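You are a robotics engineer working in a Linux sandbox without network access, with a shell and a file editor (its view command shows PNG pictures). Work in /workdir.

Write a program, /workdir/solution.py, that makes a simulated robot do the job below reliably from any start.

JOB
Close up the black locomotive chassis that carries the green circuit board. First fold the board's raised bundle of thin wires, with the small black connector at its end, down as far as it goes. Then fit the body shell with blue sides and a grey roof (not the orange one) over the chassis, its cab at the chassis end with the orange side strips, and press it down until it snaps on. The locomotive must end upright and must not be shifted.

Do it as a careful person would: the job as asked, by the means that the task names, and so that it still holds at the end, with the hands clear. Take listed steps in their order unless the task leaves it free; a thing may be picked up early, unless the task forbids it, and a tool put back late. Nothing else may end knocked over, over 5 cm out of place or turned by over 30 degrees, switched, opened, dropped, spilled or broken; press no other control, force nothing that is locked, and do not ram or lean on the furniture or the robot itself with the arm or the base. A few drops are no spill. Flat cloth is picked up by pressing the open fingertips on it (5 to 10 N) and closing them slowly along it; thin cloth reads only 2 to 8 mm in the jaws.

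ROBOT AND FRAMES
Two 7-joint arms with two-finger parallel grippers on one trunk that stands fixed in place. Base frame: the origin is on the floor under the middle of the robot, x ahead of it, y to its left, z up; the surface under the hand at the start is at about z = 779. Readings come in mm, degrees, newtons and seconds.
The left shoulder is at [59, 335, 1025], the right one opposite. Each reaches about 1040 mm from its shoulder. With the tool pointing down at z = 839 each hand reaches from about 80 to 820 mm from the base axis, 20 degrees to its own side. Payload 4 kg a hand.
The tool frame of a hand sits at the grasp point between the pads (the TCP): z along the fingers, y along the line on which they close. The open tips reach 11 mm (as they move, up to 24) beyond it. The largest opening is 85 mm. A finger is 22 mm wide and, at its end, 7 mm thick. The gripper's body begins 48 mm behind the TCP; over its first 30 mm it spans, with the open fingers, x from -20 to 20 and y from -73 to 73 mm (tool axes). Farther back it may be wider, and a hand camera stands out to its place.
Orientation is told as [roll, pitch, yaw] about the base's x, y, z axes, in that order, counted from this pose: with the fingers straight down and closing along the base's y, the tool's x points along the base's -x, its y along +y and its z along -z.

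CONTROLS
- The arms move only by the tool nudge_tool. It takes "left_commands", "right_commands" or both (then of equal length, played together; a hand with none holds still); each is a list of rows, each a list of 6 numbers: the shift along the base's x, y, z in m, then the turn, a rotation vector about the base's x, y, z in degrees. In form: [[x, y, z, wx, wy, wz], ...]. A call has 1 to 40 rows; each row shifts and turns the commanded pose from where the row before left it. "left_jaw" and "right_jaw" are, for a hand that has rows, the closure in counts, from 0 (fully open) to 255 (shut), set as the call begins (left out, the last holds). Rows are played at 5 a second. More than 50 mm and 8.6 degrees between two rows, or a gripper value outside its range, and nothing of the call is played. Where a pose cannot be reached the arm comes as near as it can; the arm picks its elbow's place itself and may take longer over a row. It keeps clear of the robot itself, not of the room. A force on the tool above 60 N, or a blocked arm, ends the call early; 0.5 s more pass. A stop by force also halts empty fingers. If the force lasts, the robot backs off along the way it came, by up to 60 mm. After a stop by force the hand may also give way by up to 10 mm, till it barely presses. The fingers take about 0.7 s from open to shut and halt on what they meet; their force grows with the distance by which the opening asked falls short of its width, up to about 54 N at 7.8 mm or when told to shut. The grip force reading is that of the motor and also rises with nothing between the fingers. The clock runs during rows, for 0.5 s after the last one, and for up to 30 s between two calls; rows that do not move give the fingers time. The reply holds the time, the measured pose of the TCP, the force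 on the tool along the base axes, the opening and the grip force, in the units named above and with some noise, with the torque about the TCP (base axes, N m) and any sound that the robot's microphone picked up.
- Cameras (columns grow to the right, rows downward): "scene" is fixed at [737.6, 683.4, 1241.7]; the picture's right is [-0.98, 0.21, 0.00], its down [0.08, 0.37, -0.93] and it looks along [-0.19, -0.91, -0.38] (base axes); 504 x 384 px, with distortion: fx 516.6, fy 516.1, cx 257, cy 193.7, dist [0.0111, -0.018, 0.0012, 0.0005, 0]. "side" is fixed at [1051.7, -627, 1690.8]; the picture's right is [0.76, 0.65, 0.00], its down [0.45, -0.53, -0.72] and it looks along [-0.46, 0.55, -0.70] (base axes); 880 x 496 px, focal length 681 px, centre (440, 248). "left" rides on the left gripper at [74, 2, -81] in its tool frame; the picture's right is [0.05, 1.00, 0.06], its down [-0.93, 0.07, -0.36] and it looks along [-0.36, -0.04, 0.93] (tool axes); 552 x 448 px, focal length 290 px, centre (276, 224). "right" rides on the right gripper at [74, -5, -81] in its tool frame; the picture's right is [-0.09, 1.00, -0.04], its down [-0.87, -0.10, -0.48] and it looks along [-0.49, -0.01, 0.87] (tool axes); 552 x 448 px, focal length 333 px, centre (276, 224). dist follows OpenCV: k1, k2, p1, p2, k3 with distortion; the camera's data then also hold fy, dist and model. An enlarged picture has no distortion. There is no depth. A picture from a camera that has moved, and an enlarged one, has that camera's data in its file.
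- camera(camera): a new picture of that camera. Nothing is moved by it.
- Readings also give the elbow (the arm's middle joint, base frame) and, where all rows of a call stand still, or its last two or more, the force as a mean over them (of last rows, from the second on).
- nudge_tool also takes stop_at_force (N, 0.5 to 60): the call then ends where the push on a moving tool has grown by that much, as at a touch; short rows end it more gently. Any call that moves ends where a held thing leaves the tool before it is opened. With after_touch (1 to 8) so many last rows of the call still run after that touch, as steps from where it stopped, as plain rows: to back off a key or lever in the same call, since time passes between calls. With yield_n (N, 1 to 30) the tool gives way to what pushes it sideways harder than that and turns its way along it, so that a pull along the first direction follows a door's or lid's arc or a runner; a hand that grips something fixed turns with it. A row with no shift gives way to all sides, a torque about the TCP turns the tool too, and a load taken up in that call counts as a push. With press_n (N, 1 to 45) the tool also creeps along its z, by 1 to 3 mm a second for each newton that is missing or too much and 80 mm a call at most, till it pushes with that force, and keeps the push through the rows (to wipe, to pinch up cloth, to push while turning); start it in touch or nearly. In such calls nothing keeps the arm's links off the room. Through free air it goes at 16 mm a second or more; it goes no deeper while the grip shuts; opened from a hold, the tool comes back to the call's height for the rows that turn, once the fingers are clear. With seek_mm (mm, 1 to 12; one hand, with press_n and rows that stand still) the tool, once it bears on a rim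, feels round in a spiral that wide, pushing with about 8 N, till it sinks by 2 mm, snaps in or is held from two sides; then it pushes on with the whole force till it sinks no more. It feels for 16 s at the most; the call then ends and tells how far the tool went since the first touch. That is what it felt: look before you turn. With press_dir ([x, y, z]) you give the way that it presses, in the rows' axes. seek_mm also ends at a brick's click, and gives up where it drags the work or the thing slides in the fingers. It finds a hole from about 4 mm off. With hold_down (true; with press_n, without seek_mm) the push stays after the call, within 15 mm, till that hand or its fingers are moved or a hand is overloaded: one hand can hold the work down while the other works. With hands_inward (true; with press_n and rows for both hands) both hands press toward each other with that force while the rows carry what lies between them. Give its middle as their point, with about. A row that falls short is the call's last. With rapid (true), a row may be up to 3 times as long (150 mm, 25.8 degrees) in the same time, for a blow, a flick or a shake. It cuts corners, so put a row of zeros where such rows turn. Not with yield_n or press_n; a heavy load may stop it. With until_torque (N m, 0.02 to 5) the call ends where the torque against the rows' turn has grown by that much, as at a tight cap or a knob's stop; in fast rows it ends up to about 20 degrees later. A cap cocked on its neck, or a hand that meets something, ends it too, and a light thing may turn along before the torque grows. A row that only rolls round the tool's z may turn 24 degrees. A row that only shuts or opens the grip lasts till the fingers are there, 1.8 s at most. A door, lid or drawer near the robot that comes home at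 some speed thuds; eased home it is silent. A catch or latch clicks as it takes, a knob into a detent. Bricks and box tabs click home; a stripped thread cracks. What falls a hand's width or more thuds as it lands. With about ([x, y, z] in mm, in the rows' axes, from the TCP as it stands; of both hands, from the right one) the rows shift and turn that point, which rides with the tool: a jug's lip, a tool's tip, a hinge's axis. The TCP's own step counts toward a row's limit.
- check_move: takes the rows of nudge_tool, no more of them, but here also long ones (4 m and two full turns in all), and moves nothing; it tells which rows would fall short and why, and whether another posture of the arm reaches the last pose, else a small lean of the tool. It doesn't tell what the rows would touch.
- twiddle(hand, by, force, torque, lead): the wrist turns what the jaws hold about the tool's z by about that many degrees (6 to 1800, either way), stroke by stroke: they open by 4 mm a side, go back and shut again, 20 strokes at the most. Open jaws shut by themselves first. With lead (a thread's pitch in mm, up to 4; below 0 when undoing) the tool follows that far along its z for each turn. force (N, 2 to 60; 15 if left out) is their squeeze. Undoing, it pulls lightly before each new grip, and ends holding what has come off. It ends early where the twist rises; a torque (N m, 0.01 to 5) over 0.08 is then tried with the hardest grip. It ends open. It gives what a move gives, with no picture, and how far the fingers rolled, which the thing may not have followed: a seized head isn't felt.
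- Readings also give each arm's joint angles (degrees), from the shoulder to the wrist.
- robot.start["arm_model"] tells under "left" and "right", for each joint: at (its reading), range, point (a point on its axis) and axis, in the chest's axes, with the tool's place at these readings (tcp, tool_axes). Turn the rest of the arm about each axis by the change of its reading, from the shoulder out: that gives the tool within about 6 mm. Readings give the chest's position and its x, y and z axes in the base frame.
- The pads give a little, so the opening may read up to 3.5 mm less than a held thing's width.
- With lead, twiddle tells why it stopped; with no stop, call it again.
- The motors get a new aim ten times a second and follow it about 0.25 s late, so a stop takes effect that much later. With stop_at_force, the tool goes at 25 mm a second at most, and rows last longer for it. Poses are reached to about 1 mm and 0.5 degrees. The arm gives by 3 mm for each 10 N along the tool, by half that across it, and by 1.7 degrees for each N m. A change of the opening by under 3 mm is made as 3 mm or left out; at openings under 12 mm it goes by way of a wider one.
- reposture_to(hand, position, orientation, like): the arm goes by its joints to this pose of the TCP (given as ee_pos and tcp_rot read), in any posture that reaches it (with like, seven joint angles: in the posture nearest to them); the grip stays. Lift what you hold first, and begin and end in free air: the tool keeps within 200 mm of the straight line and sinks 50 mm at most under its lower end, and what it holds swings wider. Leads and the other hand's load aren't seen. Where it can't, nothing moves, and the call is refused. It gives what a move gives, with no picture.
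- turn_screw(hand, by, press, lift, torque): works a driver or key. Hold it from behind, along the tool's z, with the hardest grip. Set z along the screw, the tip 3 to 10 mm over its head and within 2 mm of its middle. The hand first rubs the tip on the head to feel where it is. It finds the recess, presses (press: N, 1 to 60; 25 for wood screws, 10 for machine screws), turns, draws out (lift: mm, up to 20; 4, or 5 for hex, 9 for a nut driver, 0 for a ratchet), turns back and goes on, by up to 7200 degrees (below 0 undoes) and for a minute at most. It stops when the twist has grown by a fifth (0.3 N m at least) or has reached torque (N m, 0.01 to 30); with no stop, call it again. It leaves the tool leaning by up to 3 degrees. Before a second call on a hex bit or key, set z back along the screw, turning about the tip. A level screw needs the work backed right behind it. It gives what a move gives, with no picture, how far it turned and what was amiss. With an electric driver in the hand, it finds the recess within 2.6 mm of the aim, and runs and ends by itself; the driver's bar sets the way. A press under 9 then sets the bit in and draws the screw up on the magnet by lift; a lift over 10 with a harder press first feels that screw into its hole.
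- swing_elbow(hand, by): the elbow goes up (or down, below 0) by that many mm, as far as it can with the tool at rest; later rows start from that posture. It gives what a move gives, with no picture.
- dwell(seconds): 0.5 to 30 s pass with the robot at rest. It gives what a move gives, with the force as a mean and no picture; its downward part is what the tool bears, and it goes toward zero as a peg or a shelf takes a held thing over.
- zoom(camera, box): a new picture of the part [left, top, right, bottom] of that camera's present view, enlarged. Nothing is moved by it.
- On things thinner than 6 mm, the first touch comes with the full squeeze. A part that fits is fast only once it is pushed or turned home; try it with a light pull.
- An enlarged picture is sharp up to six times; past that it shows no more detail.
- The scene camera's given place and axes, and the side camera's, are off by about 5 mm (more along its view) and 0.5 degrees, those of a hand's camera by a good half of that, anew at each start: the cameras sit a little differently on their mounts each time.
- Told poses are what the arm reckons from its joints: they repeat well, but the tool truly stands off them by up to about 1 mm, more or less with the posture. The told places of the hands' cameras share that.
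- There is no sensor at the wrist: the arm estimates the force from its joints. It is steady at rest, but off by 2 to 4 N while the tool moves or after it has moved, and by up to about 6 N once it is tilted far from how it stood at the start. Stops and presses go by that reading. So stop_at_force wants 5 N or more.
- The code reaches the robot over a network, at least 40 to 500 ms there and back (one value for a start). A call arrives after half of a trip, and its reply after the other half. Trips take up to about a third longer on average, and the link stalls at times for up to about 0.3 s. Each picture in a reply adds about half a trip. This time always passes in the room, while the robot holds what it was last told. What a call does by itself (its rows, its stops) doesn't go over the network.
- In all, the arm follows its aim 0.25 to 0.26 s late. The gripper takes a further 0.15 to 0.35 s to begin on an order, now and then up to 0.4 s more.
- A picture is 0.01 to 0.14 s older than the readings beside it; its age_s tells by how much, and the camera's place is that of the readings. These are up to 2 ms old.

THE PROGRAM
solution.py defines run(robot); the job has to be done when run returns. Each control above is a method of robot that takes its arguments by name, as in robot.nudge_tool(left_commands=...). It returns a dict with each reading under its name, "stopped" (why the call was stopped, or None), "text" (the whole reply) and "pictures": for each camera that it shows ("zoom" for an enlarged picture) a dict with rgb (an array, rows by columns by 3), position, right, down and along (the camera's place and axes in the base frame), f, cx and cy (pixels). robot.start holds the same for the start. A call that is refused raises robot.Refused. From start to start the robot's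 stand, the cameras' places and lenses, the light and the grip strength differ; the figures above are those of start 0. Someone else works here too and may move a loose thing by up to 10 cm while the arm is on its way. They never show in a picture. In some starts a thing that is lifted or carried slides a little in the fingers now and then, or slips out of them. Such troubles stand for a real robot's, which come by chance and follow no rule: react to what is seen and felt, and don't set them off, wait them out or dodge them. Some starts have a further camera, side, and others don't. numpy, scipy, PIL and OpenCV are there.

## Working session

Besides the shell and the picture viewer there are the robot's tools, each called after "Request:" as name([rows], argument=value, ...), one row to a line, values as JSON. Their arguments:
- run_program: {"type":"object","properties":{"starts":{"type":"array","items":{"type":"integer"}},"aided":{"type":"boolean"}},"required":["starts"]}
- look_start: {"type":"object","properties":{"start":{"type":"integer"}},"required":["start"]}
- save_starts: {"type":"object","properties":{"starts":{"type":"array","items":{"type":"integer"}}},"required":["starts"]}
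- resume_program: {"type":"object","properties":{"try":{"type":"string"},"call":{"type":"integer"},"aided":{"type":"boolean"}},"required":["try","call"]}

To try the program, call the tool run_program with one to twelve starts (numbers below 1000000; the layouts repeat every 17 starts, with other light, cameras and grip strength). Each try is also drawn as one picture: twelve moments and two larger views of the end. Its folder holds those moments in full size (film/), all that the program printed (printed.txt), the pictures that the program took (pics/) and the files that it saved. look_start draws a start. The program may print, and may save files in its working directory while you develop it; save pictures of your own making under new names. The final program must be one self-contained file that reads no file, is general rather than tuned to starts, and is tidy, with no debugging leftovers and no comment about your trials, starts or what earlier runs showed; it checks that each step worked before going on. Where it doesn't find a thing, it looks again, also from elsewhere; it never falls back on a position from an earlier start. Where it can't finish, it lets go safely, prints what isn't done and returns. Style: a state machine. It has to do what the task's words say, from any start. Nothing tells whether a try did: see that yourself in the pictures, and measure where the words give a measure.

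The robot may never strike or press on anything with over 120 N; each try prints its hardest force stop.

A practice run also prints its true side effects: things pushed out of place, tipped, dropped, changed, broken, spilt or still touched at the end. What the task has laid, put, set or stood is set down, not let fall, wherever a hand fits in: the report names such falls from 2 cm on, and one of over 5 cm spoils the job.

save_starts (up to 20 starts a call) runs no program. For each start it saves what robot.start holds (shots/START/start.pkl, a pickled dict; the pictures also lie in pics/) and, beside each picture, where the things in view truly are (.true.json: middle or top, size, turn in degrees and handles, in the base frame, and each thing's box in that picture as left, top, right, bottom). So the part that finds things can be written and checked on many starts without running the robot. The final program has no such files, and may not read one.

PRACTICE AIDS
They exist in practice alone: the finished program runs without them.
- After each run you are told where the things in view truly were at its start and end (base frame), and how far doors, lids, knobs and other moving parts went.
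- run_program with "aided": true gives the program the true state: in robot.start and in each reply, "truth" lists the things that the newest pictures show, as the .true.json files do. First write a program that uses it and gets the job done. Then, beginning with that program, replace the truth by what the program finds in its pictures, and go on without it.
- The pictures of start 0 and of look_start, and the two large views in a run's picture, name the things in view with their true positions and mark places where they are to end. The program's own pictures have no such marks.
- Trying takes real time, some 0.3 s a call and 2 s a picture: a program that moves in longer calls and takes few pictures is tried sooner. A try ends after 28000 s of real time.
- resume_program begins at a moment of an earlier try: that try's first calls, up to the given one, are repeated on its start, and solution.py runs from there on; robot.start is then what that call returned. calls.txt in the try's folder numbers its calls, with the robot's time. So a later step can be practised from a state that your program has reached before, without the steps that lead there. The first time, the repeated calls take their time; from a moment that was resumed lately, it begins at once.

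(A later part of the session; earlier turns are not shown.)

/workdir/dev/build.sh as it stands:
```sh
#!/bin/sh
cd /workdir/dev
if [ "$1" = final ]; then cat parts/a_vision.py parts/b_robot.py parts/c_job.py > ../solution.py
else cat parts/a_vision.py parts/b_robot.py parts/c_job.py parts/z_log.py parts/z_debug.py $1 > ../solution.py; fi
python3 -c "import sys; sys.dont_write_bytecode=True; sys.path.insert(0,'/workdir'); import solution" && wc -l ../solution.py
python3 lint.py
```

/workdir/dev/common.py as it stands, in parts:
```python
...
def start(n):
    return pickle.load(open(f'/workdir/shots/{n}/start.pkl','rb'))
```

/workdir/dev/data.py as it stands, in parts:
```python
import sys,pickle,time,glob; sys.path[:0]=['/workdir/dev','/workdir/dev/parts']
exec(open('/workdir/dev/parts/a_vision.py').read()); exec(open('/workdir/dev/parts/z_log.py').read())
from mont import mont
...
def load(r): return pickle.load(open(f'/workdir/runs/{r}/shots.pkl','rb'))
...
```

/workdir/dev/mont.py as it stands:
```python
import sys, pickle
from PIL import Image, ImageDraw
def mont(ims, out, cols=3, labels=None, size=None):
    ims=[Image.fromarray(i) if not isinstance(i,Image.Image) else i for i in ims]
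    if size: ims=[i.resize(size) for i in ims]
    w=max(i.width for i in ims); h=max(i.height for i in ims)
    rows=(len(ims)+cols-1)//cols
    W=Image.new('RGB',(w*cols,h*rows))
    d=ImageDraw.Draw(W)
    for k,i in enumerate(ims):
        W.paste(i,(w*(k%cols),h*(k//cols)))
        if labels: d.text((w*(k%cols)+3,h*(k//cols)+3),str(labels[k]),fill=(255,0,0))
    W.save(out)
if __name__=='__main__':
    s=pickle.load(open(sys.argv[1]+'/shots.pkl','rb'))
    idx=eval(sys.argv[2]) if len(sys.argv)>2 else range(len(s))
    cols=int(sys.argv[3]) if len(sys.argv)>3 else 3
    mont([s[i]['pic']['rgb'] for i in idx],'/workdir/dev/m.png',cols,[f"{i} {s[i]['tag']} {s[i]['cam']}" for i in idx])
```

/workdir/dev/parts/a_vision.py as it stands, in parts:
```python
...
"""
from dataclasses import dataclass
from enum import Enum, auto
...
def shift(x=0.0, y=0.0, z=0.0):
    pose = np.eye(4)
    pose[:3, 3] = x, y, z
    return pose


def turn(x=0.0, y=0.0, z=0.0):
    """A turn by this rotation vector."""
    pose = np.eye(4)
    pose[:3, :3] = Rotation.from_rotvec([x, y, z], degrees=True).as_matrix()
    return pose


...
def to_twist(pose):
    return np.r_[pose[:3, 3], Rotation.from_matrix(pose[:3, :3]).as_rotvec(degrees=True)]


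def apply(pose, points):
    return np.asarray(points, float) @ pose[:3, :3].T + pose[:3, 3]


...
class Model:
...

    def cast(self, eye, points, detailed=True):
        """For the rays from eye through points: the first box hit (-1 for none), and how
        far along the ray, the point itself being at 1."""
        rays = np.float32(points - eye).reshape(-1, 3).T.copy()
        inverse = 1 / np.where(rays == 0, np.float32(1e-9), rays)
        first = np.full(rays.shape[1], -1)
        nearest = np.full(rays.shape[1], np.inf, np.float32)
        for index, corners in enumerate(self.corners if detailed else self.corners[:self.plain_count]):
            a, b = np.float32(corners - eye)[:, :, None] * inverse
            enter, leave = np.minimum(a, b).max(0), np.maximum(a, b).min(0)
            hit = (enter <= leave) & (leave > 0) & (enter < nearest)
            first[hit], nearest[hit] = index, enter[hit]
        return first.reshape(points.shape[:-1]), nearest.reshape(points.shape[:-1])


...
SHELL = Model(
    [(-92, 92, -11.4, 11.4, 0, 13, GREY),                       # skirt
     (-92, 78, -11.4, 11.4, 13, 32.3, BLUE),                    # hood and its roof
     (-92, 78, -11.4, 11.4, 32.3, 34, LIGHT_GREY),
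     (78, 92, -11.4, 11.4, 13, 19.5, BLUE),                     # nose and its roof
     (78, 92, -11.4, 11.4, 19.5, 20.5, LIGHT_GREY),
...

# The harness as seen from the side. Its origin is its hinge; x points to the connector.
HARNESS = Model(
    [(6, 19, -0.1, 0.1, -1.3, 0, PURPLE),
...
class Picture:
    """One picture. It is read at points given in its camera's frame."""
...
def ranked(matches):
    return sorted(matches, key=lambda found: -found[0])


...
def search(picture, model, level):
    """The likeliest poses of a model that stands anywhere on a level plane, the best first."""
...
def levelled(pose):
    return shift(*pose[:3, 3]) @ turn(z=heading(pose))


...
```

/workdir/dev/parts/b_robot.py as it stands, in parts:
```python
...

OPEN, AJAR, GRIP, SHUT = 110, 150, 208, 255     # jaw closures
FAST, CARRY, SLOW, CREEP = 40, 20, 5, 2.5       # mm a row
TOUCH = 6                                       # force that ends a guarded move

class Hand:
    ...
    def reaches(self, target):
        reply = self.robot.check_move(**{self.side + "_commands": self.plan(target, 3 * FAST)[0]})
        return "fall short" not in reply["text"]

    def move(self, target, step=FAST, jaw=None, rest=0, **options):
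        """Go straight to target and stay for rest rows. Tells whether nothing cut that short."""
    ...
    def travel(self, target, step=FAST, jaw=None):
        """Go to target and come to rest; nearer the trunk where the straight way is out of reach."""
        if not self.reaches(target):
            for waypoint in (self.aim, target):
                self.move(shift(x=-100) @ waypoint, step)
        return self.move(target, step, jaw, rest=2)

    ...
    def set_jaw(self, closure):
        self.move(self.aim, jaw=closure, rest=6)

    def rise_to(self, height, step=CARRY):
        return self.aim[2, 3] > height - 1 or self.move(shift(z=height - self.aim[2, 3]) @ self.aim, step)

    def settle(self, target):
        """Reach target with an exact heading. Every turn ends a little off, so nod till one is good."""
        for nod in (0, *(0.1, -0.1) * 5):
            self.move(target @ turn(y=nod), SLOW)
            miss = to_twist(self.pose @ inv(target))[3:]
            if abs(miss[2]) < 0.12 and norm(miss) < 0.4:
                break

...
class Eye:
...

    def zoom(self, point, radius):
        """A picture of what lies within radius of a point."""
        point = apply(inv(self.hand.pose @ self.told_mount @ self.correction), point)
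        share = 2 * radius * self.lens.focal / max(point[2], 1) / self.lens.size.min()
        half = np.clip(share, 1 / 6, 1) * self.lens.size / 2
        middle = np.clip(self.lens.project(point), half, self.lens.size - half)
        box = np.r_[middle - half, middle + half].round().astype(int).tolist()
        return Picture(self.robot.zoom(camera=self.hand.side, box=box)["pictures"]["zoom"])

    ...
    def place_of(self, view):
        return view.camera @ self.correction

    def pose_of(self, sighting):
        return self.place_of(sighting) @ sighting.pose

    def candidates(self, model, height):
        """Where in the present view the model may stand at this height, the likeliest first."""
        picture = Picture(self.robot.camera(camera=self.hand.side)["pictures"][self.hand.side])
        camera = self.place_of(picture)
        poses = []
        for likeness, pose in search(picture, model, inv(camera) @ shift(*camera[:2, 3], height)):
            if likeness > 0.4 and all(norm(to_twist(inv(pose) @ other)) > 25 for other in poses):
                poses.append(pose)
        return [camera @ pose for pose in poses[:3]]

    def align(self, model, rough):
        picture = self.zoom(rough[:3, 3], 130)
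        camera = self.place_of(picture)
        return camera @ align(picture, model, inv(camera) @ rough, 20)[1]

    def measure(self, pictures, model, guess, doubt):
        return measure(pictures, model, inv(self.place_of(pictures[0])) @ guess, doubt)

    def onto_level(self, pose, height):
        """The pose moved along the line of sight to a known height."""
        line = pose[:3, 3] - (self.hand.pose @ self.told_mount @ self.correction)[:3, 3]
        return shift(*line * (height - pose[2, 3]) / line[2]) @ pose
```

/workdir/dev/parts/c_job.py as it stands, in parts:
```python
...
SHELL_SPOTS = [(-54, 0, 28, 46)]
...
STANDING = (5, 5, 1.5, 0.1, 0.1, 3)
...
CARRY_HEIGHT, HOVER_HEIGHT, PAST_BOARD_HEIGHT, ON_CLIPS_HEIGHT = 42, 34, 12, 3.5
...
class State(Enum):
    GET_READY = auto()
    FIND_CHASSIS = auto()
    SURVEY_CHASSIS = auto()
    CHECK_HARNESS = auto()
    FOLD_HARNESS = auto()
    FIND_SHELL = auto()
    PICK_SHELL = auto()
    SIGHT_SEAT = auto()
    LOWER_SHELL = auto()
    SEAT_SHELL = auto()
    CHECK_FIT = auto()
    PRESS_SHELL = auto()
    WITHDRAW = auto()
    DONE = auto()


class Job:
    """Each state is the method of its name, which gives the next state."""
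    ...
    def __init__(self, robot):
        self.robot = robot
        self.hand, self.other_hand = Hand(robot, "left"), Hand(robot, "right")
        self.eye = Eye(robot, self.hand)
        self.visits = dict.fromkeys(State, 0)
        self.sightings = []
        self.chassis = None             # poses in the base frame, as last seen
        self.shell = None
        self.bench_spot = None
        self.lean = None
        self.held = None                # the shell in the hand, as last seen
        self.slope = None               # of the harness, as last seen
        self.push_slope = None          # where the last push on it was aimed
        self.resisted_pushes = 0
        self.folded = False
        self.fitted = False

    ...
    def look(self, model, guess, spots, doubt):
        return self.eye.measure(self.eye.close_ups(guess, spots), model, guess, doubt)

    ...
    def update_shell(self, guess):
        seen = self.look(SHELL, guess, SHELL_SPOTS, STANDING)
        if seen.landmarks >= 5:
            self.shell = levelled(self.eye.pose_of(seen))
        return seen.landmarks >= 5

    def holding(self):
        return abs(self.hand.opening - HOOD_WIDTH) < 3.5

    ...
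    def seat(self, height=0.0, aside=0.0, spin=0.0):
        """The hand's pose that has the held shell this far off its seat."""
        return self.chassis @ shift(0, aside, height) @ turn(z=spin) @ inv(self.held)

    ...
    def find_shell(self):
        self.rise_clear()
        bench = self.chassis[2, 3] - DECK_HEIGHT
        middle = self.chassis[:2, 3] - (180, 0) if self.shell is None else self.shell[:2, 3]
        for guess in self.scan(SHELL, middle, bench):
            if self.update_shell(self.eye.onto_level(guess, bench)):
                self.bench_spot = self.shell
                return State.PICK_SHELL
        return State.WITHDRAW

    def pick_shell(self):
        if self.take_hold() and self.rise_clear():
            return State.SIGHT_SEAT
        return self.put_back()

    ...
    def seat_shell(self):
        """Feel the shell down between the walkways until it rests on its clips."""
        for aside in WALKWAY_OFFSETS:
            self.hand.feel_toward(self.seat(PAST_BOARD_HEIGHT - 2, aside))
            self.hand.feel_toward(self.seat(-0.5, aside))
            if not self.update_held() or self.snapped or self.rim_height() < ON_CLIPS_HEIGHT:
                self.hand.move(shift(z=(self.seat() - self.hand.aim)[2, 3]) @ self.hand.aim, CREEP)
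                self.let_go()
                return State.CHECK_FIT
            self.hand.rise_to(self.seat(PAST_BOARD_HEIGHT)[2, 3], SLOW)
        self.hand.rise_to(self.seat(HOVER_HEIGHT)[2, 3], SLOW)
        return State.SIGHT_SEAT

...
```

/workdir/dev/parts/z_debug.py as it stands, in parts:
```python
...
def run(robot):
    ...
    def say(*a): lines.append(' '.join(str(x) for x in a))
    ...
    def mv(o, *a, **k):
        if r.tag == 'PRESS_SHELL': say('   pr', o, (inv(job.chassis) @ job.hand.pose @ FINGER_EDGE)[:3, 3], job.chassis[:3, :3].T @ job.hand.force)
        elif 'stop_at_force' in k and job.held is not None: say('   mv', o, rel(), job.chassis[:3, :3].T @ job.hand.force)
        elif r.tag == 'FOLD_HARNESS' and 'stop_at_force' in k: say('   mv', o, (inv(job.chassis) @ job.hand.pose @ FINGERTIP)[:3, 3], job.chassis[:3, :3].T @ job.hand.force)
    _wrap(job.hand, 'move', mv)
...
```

View /workdir/dev/v.png

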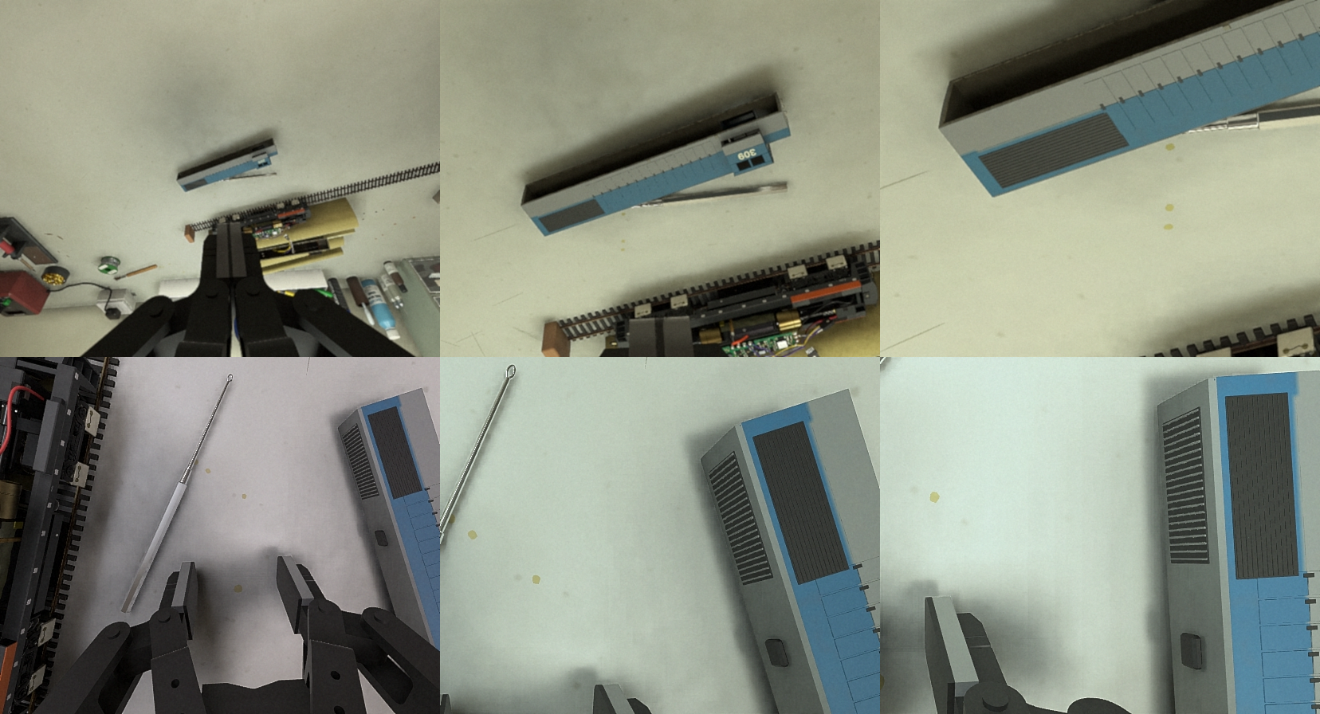

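```bash
cd /workdir/dev && cat > t11.py <<'E'
exec(open('data.py').read())
import copy
def placed(m,pose):
    o=copy.copy(m); o.corners=np.sort(apply(pose,m.corners),axis=1); o.landmarks=np.c_[apply(pose,m.landmarks[:,:3]),m.landmarks[:,3]]; return o
LY={s:placed(SHELL,shift(0,17*s,15.2)@turn(x=90*s)) for s in (1,-1)}; LY[0]=SHELL
S=load('023_start32')
for i in (22,27,31,34,37):
    x=S[i]; t=x['truth']['blue spare shell']; p=Picture(x['pic']); z=Picture(S[i+1]['pic']); z2=Picture(S[i+2]['pic'])
    bench=771.2
    c=search(p,SHELL,inv(p.camera)@shift(*p.camera[:2,3],bench))[0]
    w=p.camera@c[1]
    print(i,t['centre'],t['yaw']+180,t['tilt'],'search',c[0],to_twist(w))
    for s,m in LY.items():
        for spin in (0,180):
            t0=time.time(); l,q=align(z,m,inv(z.camera)@w@turn(z=spin),30)
            W=z.camera@q; line=W[:3,3]-z.camera[:3,3]; W=shift(*line*(bench-W[2,3])/line[2])@W
            seen=measure([z2],m,inv(z2.camera)@W@turn(y=-2.3),(5,5,1.5,.1,.1,3))
            print('   ',s,spin,'%.2f'%l,to_twist(z.camera@q)[[0,1,2,5]],to_twist(W)[:2],seen.landmarks,to_twist(z2.camera@seen.pose)[[0,1,2,5]],'%.1fs'%(time.time()-t0))
E
python3 t11.py
```

```text
22 [472.0, 11.0, 789.0] 108.0 0 search 0.7578414 [471.46  11.95 767.46  -0.00  -0.00 108.00]
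    1 0 0.56 [ 475.43    2.73  740.53  108.80] [ 455.45    1.59] 2 [ 445.95    4.07  774.66  109.84] 0.6s
    1 180 0.52 [455.75   6.58 774.20 -72.00] [ 457.72    6.73] 0 [457.72   6.73 771.20 -71.99] 0.5s
    -1 0 0.60 [ 458.66    9.50  768.34  111.20] [ 456.78    9.33] 2 [ 455.43    7.87  775.81  109.74] 0.7s
    -1 180 0.50 [471.26  16.38 740.93 -71.60] [ 451.85   14.19] 0 [451.85  14.19 771.20 -71.59] 0.5s
    0 0 0.77 [ 469.28   11.86  770.83  108.00] [ 469.02   11.84] 6 [ 466.72   12.03  774.94  109.68] 0.7s
    0 180 0.61 [463.02   9.89 779.51 -68.00] [ 468.75   10.40] 0 [468.75  10.40 771.20 -67.99] 0.5s
27 [501.0, 12.0, 786.0] 112.0 90 search 0.6679598 [520.14  18.87 769.25   0.00  -0.00 108.80]
    1 0 0.74 [ 497.97   13.34  770.63  109.60] [ 497.56   13.34] 4 [ 501.84   11.97  767.13  111.44] 0.6s
    1 180 0.21 [525.09  36.03 747.61 -77.20] [ 507.35   34.51] 0 [507.35  34.51 771.20 -77.19] 0.5s
    -1 0 0.23 [ 511.17   15.09  768.23  103.20] [ 508.92   15.07] 2 [ 506.65   16.74  773.65  103.40] 0.7s
    -1 180 0.66 [495.32  13.94 773.80 -70.40] [ 497.20   13.95] 0 [497.20  13.95 771.20 -70.39] 0.5s
    0 0 0.63 [ 519.10   19.33  771.08  108.80] [ 519.01   19.33] 2 [ 522.19   20.76  767.04  111.38] 0.7s
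    0 180 0.57 [531.55   7.89 761.18 -70.40] [ 523.56    7.99] 0 [523.56   7.99 771.20 -70.39] 0.5s
31 [501.0, 12.0, 786.0] 112.0 90 search 0.6115843 [519.31  17.24 766.72  -0.00  -0.00 104.00]
    1 0 0.82 [ 496.56   13.25  773.58  110.80] [ 497.41   13.26] 4 [ 499.41   12.45  768.78  111.31] 0.6s
    1 180 0.60 [513.25  36.20 742.08 -70.00] [ 502.46   34.34] 0 [502.46  34.34 771.20 -69.99] 0.5s
    -1 0 0.74 [ 522.48   10.64  742.38  110.80] [ 511.10   10.71] 4 [ 509.49   16.45  768.92  111.30] 0.7s
    -1 180 0.67 [493.11  15.31 780.80 -70.00] [ 496.50   15.41] 0 [496.50  15.41 771.20 -69.99] 0.5s
    0 0 0.59 [ 517.54   17.27  769.28  105.20] [ 516.75   17.24] 2 [ 514.65   14.99  765.80  108.46] 0.7s
    0 180 0.48 [519.58   5.71 776.12 -72.00] [ 521.67    5.63] 0 [521.67   5.63 771.20 -71.99] 0.5s
34 [501.0, 12.0, 786.0] 112.0 90 search 0.5828586 [532.56   0.84 754.45  -0.00   0.00 105.60]
    1 0 0.83 [ 504.59    6.92  761.51  110.40] [ 497.61   12.88] 4 [ 502.93    7.14  765.07  111.65] 0.6s
    1 180 0.52 [538.00  -9.15 736.01 -70.40] [ 511.27   12.53] 0 [511.27  12.53 771.20 -70.39] 0.5s
    -1 0 0.65 [540.08 -12.39 734.67 109.60] [ 512.24   10.34] 4 [ 511.97   12.50  766.67  111.34] 0.7s
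    -1 180 0.69 [504.47   7.17 761.49 -69.60] [ 497.47   13.13] 0 [497.47  13.13 771.20 -69.59] 0.5s
    0 0 0.55 [533.55  -0.74 752.86 106.40] [ 519.20   10.66] 2 [ 514.31    7.44  770.97  112.34] 0.6s
    0 180 0.49 [525.79  -2.47 771.22 -70.80] [525.81  -2.48] 1 [527.94  -3.45 771.46 -71.12] 0.5s
37 [501.0, 12.0, 786.0] 112.0 90 search 0.65083724 [536.25  29.40 754.68  -0.00  -0.00 108.00]
    1 0 0.74 [ 507.80   24.67  758.10  109.60] [ 498.29   16.37] 3 [ 499.99   14.41  769.38  111.47] 0.6s
    1 180 0.23 [516.15  45.67 752.16 -66.80] [ 502.13   32.74] 0 [502.13  32.74 771.20 -66.79] 0.5s
    -1 0 0.30 [ 515.14   19.62  763.38  107.20] [ 509.22   14.71] 2 [ 503.84   14.17  772.35  110.74] 0.7s
    -1 180 0.67 [506.23  28.89 757.97 -70.40] [ 496.69   20.36] 0 [496.69  20.36 771.20 -70.39] 0.5s
    0 0 0.64 [ 550.56   35.16  738.62  108.80] [ 524.51   14.68] 1 [ 522.42   15.97  771.17  108.24] 0.7s
    0 180 0.60 [538.15  72.79 738.73 -70.00] [ 513.23   49.22] 0 [513.23  49.22 771.20 -69.99] 0.5s
```

```bash
cd /workdir && python3 - <<'E'
def sub(p,pairs):
    s=open(p).read()
    for a,b in pairs:
        assert s.count(a)==1,(p,a,s.count(a))
        s=s.replace(a,b)
    open(p,'w').write(s)
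sub('dev/parts/a_vision.py',[
('from dataclasses import','from copy import copy\nfrom dataclasses import'),
('''    def cast(self, eye, points, detailed=True):''','''    def placed(self, pose):
        """The model at a pose that turns it by right angles only."""
        model = copy(self)
        model.corners = apply(pose, self.corners)
        model.landmarks = np.c_[apply(pose, self.landmarks[:, :3]), self.landmarks[:, 3]]
        return model

    def cast(self, eye, points, detailed=True):'''),
('''
# The harness as seen''','''SHELL_MIDDLE = shift(z=17)

# The shell rolled onto either side, with the origin on the bench. The wide cab props its end up.
FALLEN = {roll: shift(z=15.2) @ turn(x=roll) @ inv(SHELL_MIDDLE) for roll in (90, -90)}
FALLEN_SHELLS = {roll: SHELL.placed(pose) for roll, pose in FALLEN.items()}
ON_CAB = turn(y=-2.3)

# The harness as seen'''),
])
sub('dev/parts/b_robot.py',[
('OPEN, AJAR, GRIP, SHUT = 110, 150, 208, 255     # jaw closures\nFAST, CARRY, SLOW, CREEP = 40, 20, 5, 2.5       # mm a row\nTOUCH = 6                                       # force that ends a guarded move',
 'WIDE, OPEN, AJAR, GRIP, SHUT = 85, 110, 150, 208, 255   # jaw closures\nFAST, CARRY, SLOW, CREEP = 40, 20, 5, 2.5               # mm a row\nTOUCH = 6                                               # force that ends a guarded move'),
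('''    def align(self, model, rough):
        picture = self.zoom(rough[:3, 3], 130)
        camera = self.place_of(picture)
        return camera @ align(picture, model, inv(camera) @ rough, 20)[1]
''','''    def align(self, model, rough):
        picture = self.zoom(rough[:3, 3], 130)
        camera = self.place_of(picture)
        return camera @ align(picture, model, inv(camera) @ rough, 20)[1]

    def identify(self, models, rough):
        """The key and pose of the model that is most like the thing near rough, either way round."""
        picture = self.zoom(rough[:3, 3], 150)
        camera = self.place_of(picture)
        _, pose, key = ranked((*align(picture, model, inv(camera) @ rough @ turn(z=spin), 35), key)
                              for key, model in models.items() for spin in (0, 180))[0]
        return key, camera @ pose
'''),
])
sub('dev/parts/c_job.py',[
('    PICK_SHELL = auto()\n','    STAND_SHELL_UP = auto()\n    PICK_SHELL = auto()\n'),
('''        self.bench_spot = None
''','''        self.bench_spot = None          # where the shell was first found
        self.roll = None                # of the shell, when it lies on its side
'''),
('''    def holding(self):''','''    def update_fallen_shell(self, guess):
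        seen = self.look(FALLEN_SHELLS[self.roll], guess @ ON_CAB, SHELL_SPOTS, STANDING)
        if seen.landmarks >= 3:
            self.shell = self.eye.onto_level(levelled(self.eye.pose_of(seen)), guess[2, 3])
        return seen.landmarks >= 3

    def holding(self):'''),
('''            if self.update_shell(self.eye.onto_level(guess, bench)):
                self.bench_spot = self.shell
                return State.PICK_SHELL
        return State.WITHDRAW
''','''            upright = self.update_shell(self.eye.onto_level(guess, bench))
            if not upright:
                self.roll, guess = self.eye.identify(FALLEN_SHELLS, guess)
            if upright or self.update_fallen_shell(self.eye.onto_level(guess, bench)):
                if self.bench_spot is None:
                    self.bench_spot = self.shell
                return State.PICK_SHELL if upright else State.STAND_SHELL_UP
        return State.WITHDRAW

    def stand_shell_up(self):
        """Take the fallen shell aslant, from its rim's upper edge to its roof's lower one, so
        that the hand stays above the bench while it rolls the shell nearly upright."""
        side = np.sign(self.roll)
        aslant = SHELL_MIDDLE @ turn(x=-66 * side) @ shift(z=22)
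        self.hand.travel(shift(z=70) @ self.shell @ FALLEN[self.roll] @ aslant, jaw=WIDE)
        if not self.update_fallen_shell(self.shell):
            return State.FIND_SHELL
        grasp = self.shell @ ON_CAB @ FALLEN[self.roll] @ aslant
        self.hand.move(grasp @ shift(z=35), CARRY)
        self.hand.move(grasp, SLOW, stop_at_force=TOUCH + 2)
        self.hand.set_jaw(AJAR)
        self.hand.move(shift(z=15) @ self.hand.aim, SLOW)
        places = (self.bench_spot @ turn(z=spin) @ shift(z=9) @ turn(x=16 * side) @ aslant for spin in (0, 25, 50))
        place = next((place for place in places if self.hand.reaches(shift(z=10) @ place)), grasp)
        if self.hand.move(shift(z=10) @ place, CARRY):
            self.hand.move(place, SLOW)
        self.hand.set_jaw(OPEN)
        self.hand.move(shift(*40 * self.hand.aim[:2, 2]) @ self.hand.aim, SLOW)
        return State.FIND_SHELL
'''),
('''            self.hand.rise_to(self.seat(PAST_BOARD_HEIGHT)[2, 3], SLOW)
''','''            self.hand.settle(self.seat(PAST_BOARD_HEIGHT, aside))
'''),
])
E
sed -i "s/        elif r.tag == 'FOLD_HARNESS'/        elif r.tag == 'STAND_SHELL_UP': say('   su', o, job.hand.pose[:3,3], job.hand.opening, job.hand.reply['left_finger_force'], job.hand.force, tr().split('shell')[-1].split('ch')[0])\n&/" dev/parts/z_debug.py
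dev/build.sh
```

```text
1022 ../solution.py
undefined: {'HOOK'} set() set()
unused: {'true_shell', 'd', 'true_chassis'} long: [834]
```

Request:
resume_program(try="023_start32", call=72, aided=true)

```text
start 32: the program crashed; ended at 123 s after 0 calls; force stops 0; side effects: spare shell tipped; picture: runs/024_start32/film.png
truly, at the start (base frame, mm): wire harness middle [629.0, 124.0, 841.0], turned to -40.0 degrees (shut -100.0, open 0.0); locomotive chassis middle [641.0, 74.0, 811.0], turned -74.0 degrees; blue spare shell middle [455.0, -12.0, 789.0], turned -72.0 degrees; steel probe middle [541.0, 26.0, 774.0], turned -88.0 degrees; sound decoder middle [640.0, 77.0, 831.0], turned -74.0 degrees; rear truck swivel middle [658.0, 15.0, 801.0], turned to -0.0 degrees (shut 0.0, open 9.0); rear coupler middle [671.0, -28.0, 798.0], turned to 0.0 degrees (shut 0.0, open 18.0); motor flywheel middle [640.0, 79.0, 815.0], turned to 0.0 degrees (shut 0.0, open 360.0); rear truck middle [659.0, 13.0, 797.0], turned to 0.0 degrees (shut 0.0, open 4.0); harness socket middle [626.0, 136.0, 848.0], turned to -25.0 degrees (shut -25.0, open 90.0); roller stand middle [662.0, 0.0, 780.0], turned -74.0 degrees; roller stand middle [654.0, 30.0, 780.0], turned -74.0 degrees; five-pin plug middle [661.0, 129.0, 829.0], turned -57.0 degrees; front truck swivel middle [622.0, 139.0, 801.0], turned to -0.0 degrees (shut 0.0, open 9.0); front truck middle [622.0, 141.0, 798.0], turned to -0.0 degrees (shut 0.0, open 4.0); boxed speaker middle [724.0, 61.0, 829.0], turned -75.0 degrees
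truly, at the end (base frame, mm): wire harness middle [629.0, 122.0, 832.0], turned to -99.3 degrees (shut -100.0, open 0.0); locomotive chassis middle [641.0, 74.0, 811.0], turned -74.0 degrees; blue spare shell middle [501.0, 12.0, 786.0], turned -68.0 degrees; steel probe middle [540.0, 26.0, 774.0], turned -86.0 degrees; sound decoder middle [640.0, 77.0, 831.0], turned -74.0 degrees; motor flywheel middle [640.0, 79.0, 815.0], turned to 0.0 degrees (shut 0.0, open 360.0); rear truck middle [659.0, 13.0, 797.0], turned to 0.0 degrees (shut 0.0, open 4.0); harness socket middle [626.0, 134.0, 824.0], turned to -24.3 degrees (shut -25.0, open 90.0); roller stand middle [654.0, 30.0, 780.0], turned -74.0 degrees; rear coupler middle [671.0, -28.0, 798.0], turned to 0.0 degrees (shut 0.0, open 18.0); front truck middle [622.0, 141.0, 798.0], turned to -0.0 degrees (shut 0.0, open 4.0); five-pin plug middle [661.0, 129.0, 829.0], turned -57.0 degrees; roller stand middle [618.0, 153.0, 780.0], turned -74.0 degrees; wedge foam cradle middle [688.0, 120.0, 797.0]; locomotive shell middle [700.0, 122.0, 835.0], turned -75.0 degrees; channel foam cradle middle [794.0, 129.0, 789.0]
truly, parts that move: wire harness turns from -100 (shut) to 0 (open) degrees: -40 at the start, -99.3 to -40 on the way, -99.3 at the end; rear truck swivel turns from 0 (shut) to 9 (open) degrees: -0 at the start, -0 to -0 on the way, 0 at the end; rear coupler turns from 0 (shut) to 18 (open) degrees: 0 at the start, 0 to 0 on the way, 0 at the end; motor flywheel turns from 0 (shut) to 360 (open) degrees: 0 at the start, 0 to 0 on the way, 0 at the end; rear truck turns from 0 (shut) to 4 (open) degrees: 0 at the start, 0 to 0 on the way, 0 at the end; harness socket turns from -25 (shut) to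 90 (open) degrees: -25 at the start, -25 to -24.3 on the way, -24.3 at the end; front truck swivel turns from 0 (shut) to 9 (open) degrees: -0 at the start, -0 to -0 on the way, 0 at the end; front truck turns from 0 (shut) to 4 (open) degrees: -0 at the start, -0 to -0 on the way, -0 at the end
Traceback (most recent call last):
  File "solution.py", line 982, in run
    r = Log(robot); job = Job(r); G = globals(); lines = []
                          ~~~^^^
  File "solution.py", line 603, in __init__
    self.eye = Eye(robot, self.hand)
               ~~~^^^^^^^^^^^^^^^^^^
  File "solution.py", line 477, in __init__
    self.lens = Picture(robot.start["pictures"][hand.side])
                        ~~~~~~~~~~~~~~~~~~~~~~~^^^^^^^^^^^
KeyError: 'left'
```

```bash
cd /workdir && cat > dev/ed.py <<'E'
def sub(p,pairs):
    p='/workdir/dev/parts/'+p; s=open(p).read()
    for a,b in pairs:
        assert s.count(a)==1,(p,a,s.count(a))
        s=s.replace(a,b)
    open(p,'w').write(s)
def between(p,a,b,new):
    p='/workdir/dev/parts/'+p; s=open(p).read()
    i=s.index(a); j=s.index(b,i)
    open(p,'w').write(s[:i]+new+s[j:])
E
cd dev && python3 -B - <<'E'
from ed import *
sub('b_robot.py',[('self.lens = Picture(robot.start["pictures"][hand.side])','self.lens = self.picture()'),
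('picture = Picture(self.robot.camera(camera=self.hand.side)["pictures"][self.hand.side])','picture = self.picture()'),
('''    def zoom(self, point, radius):''','''    def picture(self):
        return Picture(self.robot.camera(camera=self.hand.side)["pictures"][self.hand.side])

    def zoom(self, point, radius):''')])
E
./build.sh
```

```text
1025 ../solution.py
undefined: {'HOOK'} set() set()
unused: {'true_shell', 'true_chassis', 'd'} long: [837]
```

Request:
resume_program(try="023_start32", call=72, aided=true)

```text
start 32: the program ran to its end; ended at 454 s after 165 calls; force stops 0; side effects: spare shell tipped; picture: runs/025_start32/film.png
truly, at the start (base frame, mm): wire harness middle [629.0, 124.0, 841.0], turned to -40.0 degrees (shut -100.0, open 0.0); locomotive chassis middle [641.0, 74.0, 811.0], turned -74.0 degrees; blue spare shell middle [455.0, -12.0, 789.0], turned -72.0 degrees; steel probe middle [541.0, 26.0, 774.0], turned -88.0 degrees; sound decoder middle [640.0, 77.0, 831.0], turned -74.0 degrees; rear truck swivel middle [658.0, 15.0, 801.0], turned to -0.0 degrees (shut 0.0, open 9.0); rear coupler middle [671.0, -28.0, 798.0], turned to 0.0 degrees (shut 0.0, open 18.0); motor flywheel middle [640.0, 79.0, 815.0], turned to 0.0 degrees (shut 0.0, open 360.0); rear truck middle [659.0, 13.0, 797.0], turned to 0.0 degrees (shut 0.0, open 4.0); harness socket middle [626.0, 136.0, 848.0], turned to -25.0 degrees (shut -25.0, open 90.0); roller stand middle [662.0, 0.0, 780.0], turned -74.0 degrees; roller stand middle [654.0, 30.0, 780.0], turned -74.0 degrees; five-pin plug middle [661.0, 129.0, 829.0], turned -57.0 degrees; front truck swivel middle [622.0, 139.0, 801.0], turned to -0.0 degrees (shut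 0.0, open 9.0); front truck middle [622.0, 141.0, 798.0], turned to -0.0 degrees (shut 0.0, open 4.0); boxed speaker middle [724.0, 61.0, 829.0], turned -75.0 degrees
truly, at the end (base frame, mm): wire harness middle [629.0, 122.0, 832.0], turned to -99.3 degrees (shut -100.0, open 0.0); locomotive chassis middle [641.0, 74.0, 811.0], turned -74.0 degrees; kitchen scale middle [388.0, -617.0, 780.0], turned -87.0 degrees; kitchen scale tare button middle [304.0, -676.0, 790.0], slid to -0.0 (shut 0.0, open 2.0); blue spare shell middle [534.0, 24.0, 788.0], turned -71.0 degrees; steel probe middle [524.0, 18.0, 774.0], turned -64.0 degrees; sound decoder middle [640.0, 77.0, 831.0], turned -74.0 degrees; soldering iron middle [685.0, -484.0, 808.0], turned 3.0 degrees
truly, parts that move: wire harness turns from -100 (shut) to 0 (open) degrees: -40 at the start, -99.3 to -40 on the way, -99.3 at the end; rear truck swivel turns from 0 (shut) to 9 (open) degrees: -0 at the start, -0 to -0 on the way, 0 at the end; rear coupler turns from 0 (shut) to 18 (open) degrees: 0 at the start, 0 to 0 on the way, 0 at the end; motor flywheel turns from 0 (shut) to 360 (open) degrees: 0 at the start, 0 to 0 on the way, 0 at the end; rear truck turns from 0 (shut) to 4 (open) degrees: 0 at the start, 0 to 0 on the way, 0 at the end; harness socket turns from -25 (shut) to 90 (open) degrees: -25 at the start, -25 to -24.3 on the way, -24.3 at the end; front truck swivel turns from 0 (shut) to 9 (open) degrees: -0 at the start, -0 to -0 on the way, 0 at the end; front truck turns from 0 (shut) to 4 (open) degrees: -0 at the start, -0 to -0 on the way, -0 at the end
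folded True fitted False sounds  lean 25 {'FIND_SHELL': 7, 'STAND_SHELL_UP': 7}
```

```bash
cd /workdir && sed 's/  */ /g' runs/025_start32/log.txt | sed 's/| harness.*shell//; s/ ch \[.*//' | cut -c1-130 | sed -n '/FIND_SHELL/,$p' | grep -v search | head -48
```

```text
== FIND_SHELL t 158.7 shot 16  [501.0, 12.0, 786.0] -68.0 90
 measure SHELL 1 [-0.72 -1.62 0.15 0.00 0.00 0.47]
 measure None 4 [-4.23 -3.98 -4.98 0.03 -0.09 1.73]
== STAND_SHELL_UP t 163.2 shot 21  [501.0, 12.0, 786.0] -68.0 90
 su True [ 509.90 14.40 876.40] 57.2 0.1 [ 0.70 0.10 0.20] [501.0, 12.0, 786.0] -68.0 90 
 measure None 5 [ 1.06 1.17 -0.28 0.02 -0.01 0.53]
 su True [ 522.50 17.60 838.70] 57.2 0.0 [ 1.20 0.20 -0.10] [501.0, 12.0, 786.0] -68.0 90 
 su True [ 508.80 13.40 806.80] 57.2 0.1 [ 1.30 0.70 0.70] [501.0, 12.0, 786.0] -68.0 90 
 su True [ 508.90 13.30 807.10] 37.6 18.9 [ 0.90 0.80 3.70] [502.0, 12.0, 786.0] -68.0 90 
 su True [ 509.00 14.00 821.80] 36.4 31.4 [ 2.10 0.90 -1.70] [501.0, 13.0, 799.0] -68.0 93 
 su True [ 490.20 6.40 820.80] 36.4 30.9 [ 0.50 0.60 -2.20] [508.0, 15.0, 808.0] -68.0 19 
 su True [ 490.50 6.60 811.00] 36.4 31.2 [-1.10 -0.60 -1.70] [508.0, 15.0, 798.0] -68.0 19 
 su True [ 490.50 6.70 810.90] 48.0 0.0 [-1.00 -0.70 -1.40] [537.0, 22.0, 788.0] -74.0 88 
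 su True [461.30 -5.40 811.20] 48.0 0.0 [ 1.90 0.00 -2.70] [537.0, 22.0, 788.0] -74.0 88 
== FIND_SHELL t 199.5 shot 22  [537.0, 22.0, 788.0] -74.0 88
 measure SHELL 2 [ 0.31 3.92 1.57 0.00 0.03 0.52]
 measure None 4 [-0.67 -0.91 0.29 -0.00 0.05 1.47]
== STAND_SHELL_UP t 205.1 shot 27  [537.0, 22.0, 788.0] -74.0 88
 su True [ 546.40 24.50 876.80] 57.2 0.0 [ 1.70 0.50 -0.10] [537.0, 22.0, 788.0] -74.0 88 
 measure None 6 [ 1.07 1.39 1.94 0.00 0.05 -0.86]
 su True [ 558.10 26.40 838.70] 57.2 0.1 [ 0.70 0.10 -0.20] [537.0, 22.0, 788.0] -74.0 88 
 su True [ 544.60 24.30 806.10] 57.2 0.0 [ 2.40 0.50 0.40] [537.0, 22.0, 788.0] -74.0 88 
 su True [ 544.90 23.30 807.30] 38.0 19.1 [ 1.00 0.40 2.30] [538.0, 21.0, 788.0] -74.0 89 
 !! stopped in row 3 (left hand): the held thing left the tool; the commanded pose is now the measured one
 su False [ 544.50 23.90 821.90] 34.4 0.1 [ 1.70 0.50 -0.10] [531.0, 18.0, 787.0] -72.0 90 
 su True [ 490.40 6.90 821.00] 34.8 0.0 [ 0.40 -0.60 -2.30] [529.0, 17.0, 787.0] -73.0 90 
 su True [ 489.90 7.00 811.00] 34.8 0.2 [ 0.80 -0.70 -2.40] [529.0, 17.0, 787.0] -73.0 90 
 su True [ 490.10 7.10 810.90] 48.8 0.0 [ 0.90 -0.70 -2.20] [529.0, 17.0, 787.0] -73.0 90 
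 su True [461.20 -4.60 810.80] 48.8 0.1 [ 0.00 0.60 -2.10] [529.0, 17.0, 787.0] -73.0 90 
== FIND_SHELL t 243.8 shot 28  [529.0, 17.0, 787.0] -73.0 90
 measure SHELL 1 [-4.27 -1.51 0.19 0.00 -0.00 0.64]
 measure None 4 [-1.86 -2.89 -2.19 0.03 -0.01 1.15]
== STAND_SHELL_UP t 249.5 shot 33  [529.0, 17.0, 787.0] -73.0 90
 su True [ 538.40 19.30 876.80] 57.2 0.0 [ 0.00 2.30 -0.10] [529.0, 17.0, 787.0] -73.0 90 
 measure None 5 [ 1.09 1.52 0.84 0.02 -0.01 0.39]
 su True [ 550.90 21.40 838.60] 57.2 0.1 [ 1.40 -0.30 -0.40] [529.0, 17.0, 787.0] -73.0 90 
 su True [ 535.70 18.30 806.60] 57.2 0.1 [ 2.10 0.60 0.60] [529.0, 17.0, 787.0] -73.0 90 
 su True [ 536.50 18.50 807.40] 38.0 18.0 [ 1.10 -0.80 3.00] [529.0, 17.0, 787.0] -73.0 90 
 !! stopped in row 3 (left hand): the held thing left the tool; the commanded pose is now the measured one
 su False [ 536.20 19.20 821.80] 44.4 1.3 [ 0.90 1.40 -0.20] [521.0, 14.0, 787.0] -70.0 90 
 su True [ 490.20 6.10 821.70] 34.8 0.0 [-0.20 -0.50 -1.40] [521.0, 14.0, 787.0] -70.0 90 
 su True [ 490.30 6.20 810.60] 34.8 0.1 [-0.70 -1.60 -2.50] [521.0, 14.0, 787.0] -70.0 90 
 su True [ 490.30 6.20 810.70] 48.8 0.1 [-0.70 -1.60 -2.40] [521.0, 14.0, 787.0] -70.0 90 
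 su True [461.50 -4.20 810.80] 48.8 0.0 [ 0.40 0.30 -2.40] [521.0, 14.0, 787.0] -70.0 90 
== FIND_SHELL t 285.3 shot 34  [521.0, 14.0, 787.0] -70.0 90
 measure SHELL 1 [-2.56 -1.46 0.15 0.00 -0.00 0.48]
 measure None 4 [-2.20 -2.89 -2.21 0.03 -0.01 1.70]
== STAND_SHELL_UP t 290.8 shot 39  [521.0, 14.0, 787.0] -70.0 90
```

View /workdir/runs/025_start32/film.png

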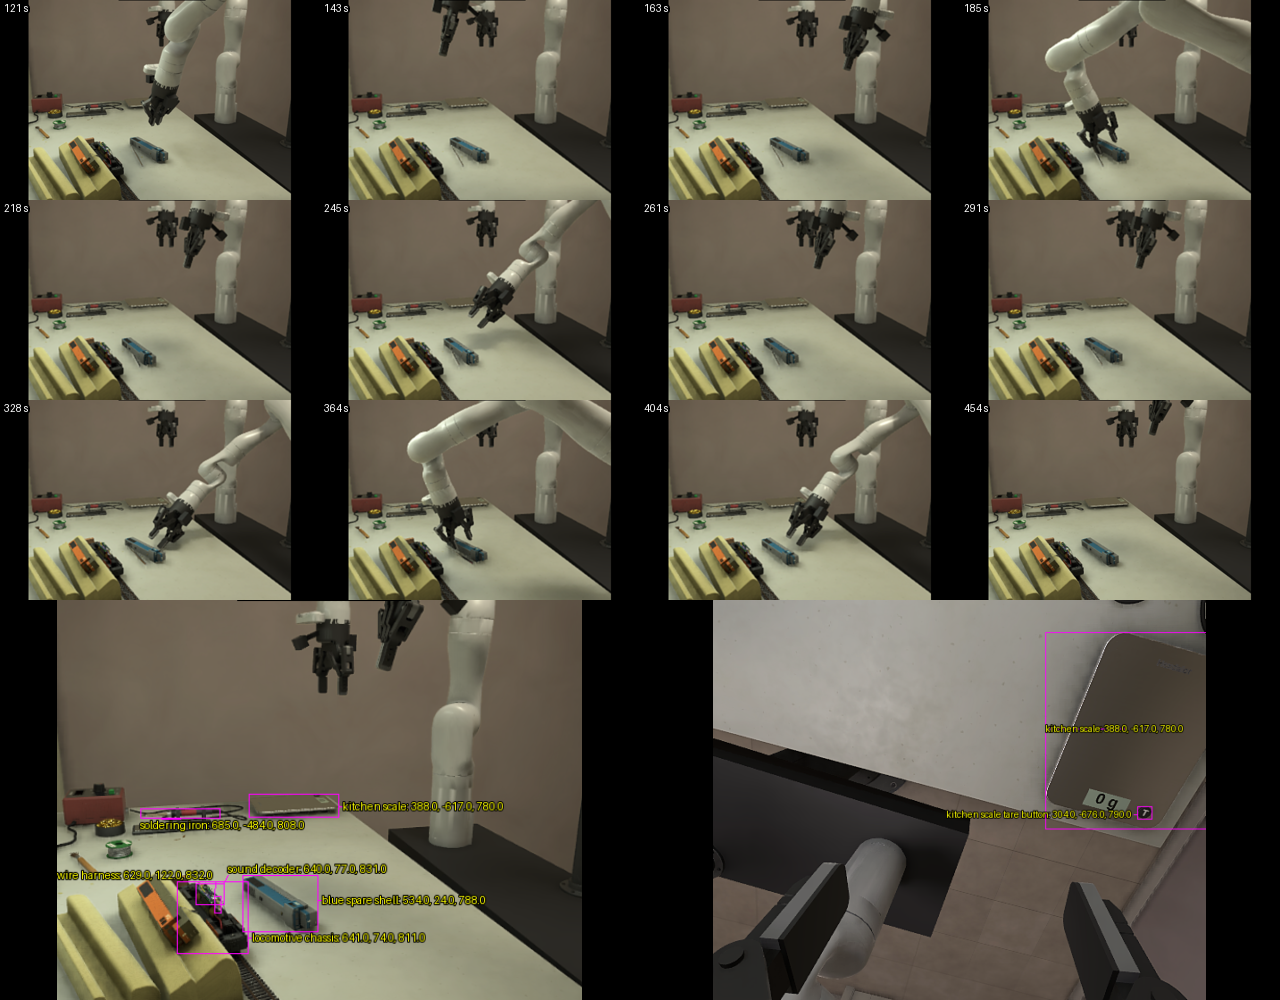

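```bash
cd /workdir/dev && python3 -B - <<'E'
from ed import *
between('c_job.py','    def stand_shell_up(self):','    def pick_shell(self):','''    def stand_shell_up(self):
        """Take the fallen shell by rim and roof and lean it on its rim's edge. Then loosen the
        jaws and draw back level, so that the upper finger tips it upright."""
        grasp = SHELL_MIDDLE @ turn(x=-self.roll) @ shift(z=22.5)
        leaning = shift(z=6.5) @ turn(x=40 * np.sign(self.roll)) @ grasp
        self.hand.travel(shift(z=70) @ self.shell @ FALLEN[self.roll] @ grasp, jaw=WIDE)
        places = (self.bench_spot @ turn(z=spin) @ leaning for spin in (0, 25, 50))
        place = next((place for place in places if self.hand.reaches(place)), None)
        if place is None or not self.update_fallen_shell(self.shell):
            return State.FIND_SHELL
        on_shell = self.shell @ ON_CAB @ FALLEN[self.roll] @ grasp
        if (self.hand.move(shift(z=30) @ on_shell, CARRY)
                and self.hand.move(on_shell, SLOW, stop_at_force=TOUCH + 2)):
            self.hand.set_jaw(RIM_GRIP)
            for target in (shift(z=15) @ on_shell, shift(z=12) @ place, place):
                if not self.hand.move(target, CARRY / 2):
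                    break
            self.hand.set_jaw(RIM_LOOSE)
            self.hand.move(shift(*50 * self.hand.aim[:2, 2], 5) @ self.hand.aim, SLOW)
        self.hand.set_jaw(OPEN)
        return State.FIND_SHELL

''')
between('b_robot.py','WIDE, OPEN, AJAR','\n\nclass Hand','''WIDE, OPEN, SHUT = 85, 110, 255                 # jaw closures
AJAR, GRIP = 150, 208                           # those round the shell's hood
RIM_LOOSE, RIM_GRIP = 139, 160                  # those across its rim and roof
FAST, CARRY, SLOW, CREEP = 40, 20, 5, 2.5       # mm a row
TOUCH = 6                                       # force that ends a guarded move
''')
E
./build.sh
```

```text
1028 ../solution.py
undefined: {'HOOK'} set() set()
unused: {'true_chassis', 'true_shell', 'd'} long: []
```

Request:
run_program(starts=[32], aided=true)

```text
start 32: the program ran to its end; ended at 147 s after 102 calls; force stops 0; side effects: none; picture: runs/026_start32/film.png
truly, at the start (base frame, mm): wire harness middle [629.0, 124.0, 841.0], turned to -40.0 degrees (shut -100.0, open 0.0); locomotive chassis middle [641.0, 74.0, 811.0], turned -74.0 degrees; blue spare shell middle [455.0, -12.0, 789.0], turned -72.0 degrees; steel probe middle [541.0, 26.0, 774.0], turned -88.0 degrees; sound decoder middle [640.0, 77.0, 831.0], turned -74.0 degrees; rear truck swivel middle [658.0, 15.0, 801.0], turned to -0.0 degrees (shut 0.0, open 9.0); rear coupler middle [671.0, -28.0, 798.0], turned to 0.0 degrees (shut 0.0, open 18.0); motor flywheel middle [640.0, 79.0, 815.0], turned to 0.0 degrees (shut 0.0, open 360.0); rear truck middle [659.0, 13.0, 797.0], turned to 0.0 degrees (shut 0.0, open 4.0); harness socket middle [626.0, 136.0, 848.0], turned to -25.0 degrees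 (shut -25.0, open 90.0); roller stand middle [662.0, 0.0, 780.0], turned -74.0 degrees; roller stand middle [654.0, 30.0, 780.0], turned -74.0 degrees; five-pin plug middle [661.0, 129.0, 829.0], turned -57.0 degrees; front truck swivel middle [622.0, 139.0, 801.0], turned to -0.0 degrees (shut 0.0, open 9.0); front truck middle [622.0, 141.0, 798.0], turned to -0.0 degrees (shut 0.0, open 4.0); boxed speaker middle [724.0, 61.0, 829.0], turned -75.0 degrees
truly, at the end (base frame, mm): wire harness middle [629.0, 122.0, 832.0], turned to -99.2 degrees (shut -100.0, open 0.0); locomotive chassis middle [641.0, 75.0, 811.0], turned -74.0 degrees; steel probe middle [541.0, 26.0, 774.0], turned -88.0 degrees; sound decoder middle [640.0, 77.0, 831.0], turned -74.0 degrees; blue spare shell middle [641.0, 76.0, 826.0], turned -74.0 degrees; harness socket middle [626.0, 134.0, 824.0], turned to -24.6 degrees (shut -25.0, open 90.0); motor flywheel middle [639.0, 79.0, 815.0], turned to 0.0 degrees (shut 0.0, open 360.0); five-pin plug middle [660.0, 129.0, 828.0], turned -58.0 degrees; front truck middle [622.0, 141.0, 798.0], turned to -0.0 degrees (shut 0.0, open 4.0); roller stand middle [627.0, 124.0, 780.0], turned -74.0 degrees; rear truck leading wheelset middle [654.0, 30.0, 792.0], turned to 0.0 degrees (shut 0.0, open 360.0); roller stand middle [618.0, 153.0, 780.0], turned -74.0 degrees; rear truck middle [659.0, 13.0, 797.0], turned to 0.0 degrees (shut 0.0, open 4.0); speaker lead middle [697.0, 117.0, 835.0]; third stand left roller middle [653.0, 34.0, 784.0], turned to 0.1 degrees (shut 0.0, open 360.0); third stand right roller middle [655.0, 27.0, 784.0], turned to -0.2 degrees (shut 0.0, open 360.0)
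truly, parts that move: wire harness turns from -100 (shut) to 0 (open) degrees: -40 at the start, -99.2 to -40 on the way, -99.2 at the end; rear truck swivel turns from 0 (shut) to 9 (open) degrees: -0 at the start, -0.1 to -0 on the way, -0 at the end; rear coupler turns from 0 (shut) to 18 (open) degrees: 0 at the start, 0 to 0 on the way, -0 at the end; motor flywheel turns from 0 (shut) to 360 (open) degrees: 0 at the start, 0 to 0 on the way, 0 at the end; rear truck turns from 0 (shut) to 4 (open) degrees: 0 at the start, -0.1 to 0.1 on the way, 0 at the end; harness socket turns from -25 (shut) to 90 (open) degrees: -25 at the start, -25 to -24.6 on the way, -24.6 at the end; front truck swivel turns from 0 (shut) to 9 (open) degrees: -0 at the start, -0.1 to -0 on the way, 0 at the end; front truck turns from 0 (shut) to 4 (open) degrees: -0 at the start, -0.1 to 0.1 on the way, -0 at the end
folded True fitted True sounds snap lean 25 {'CHECK_HARNESS': 3, 'FOLD_HARNESS': 2, 'CHECK_FIT': 2}
```

```bash
cd /workdir/dev && cat > hook_lay.py <<'E'

def HOOK(job, r, say):
    pick = job.pick_shell; todo = [1, -1, -1, 1]
    Job.VISITS = {**Job.VISITS, State.FIND_SHELL: 20, State.STAND_SHELL_UP: 10}
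    def lay():
        if not todo: return pick()
        s = todo.pop(0); r.tag = 'LAY'; say('== LAY', s)
        h = job.hand
        at = job.shell @ shift(0, s * 35, 52)
        h.travel(shift(z=50) @ at, jaw=SHUT); h.move(at, CARRY)
        h.move(shift(z=50) @ at, CARRY)
        h.move(job.shell @ shift(0, 0, 100), jaw=OPEN, rest=4); h.move(job.shell @ shift(0, 0, 46), SLOW); h.set_jaw(GRIP)
        h.move(job.shell @ shift(0, 0, 56), SLOW)
        h.move(job.shell @ shift(z=11) @ turn(z=-8 * s) @ turn(x=45 * s) @ shift(0, 0, 46), 10)
        h.set_jaw(60); h.move(shift(z=70) @ h.aim, CARRY)
        return State.FIND_SHELL
    job.pick_shell = lay
E
python3 - <<'E'
s=open('hook_lay.py').read()
i=s.index("        at = job.shell"); j=s.index("        h.move(job.shell @ shift(0, 0, 100)")
open('hook_lay.py','w').write(s[:i]+s[j:])
E
./build.sh hook_lay.py
```

```text
1042 ../solution.py
undefined: set() set() set()
unused: {'true_chassis', 'd', 'true_shell'} long: []
```

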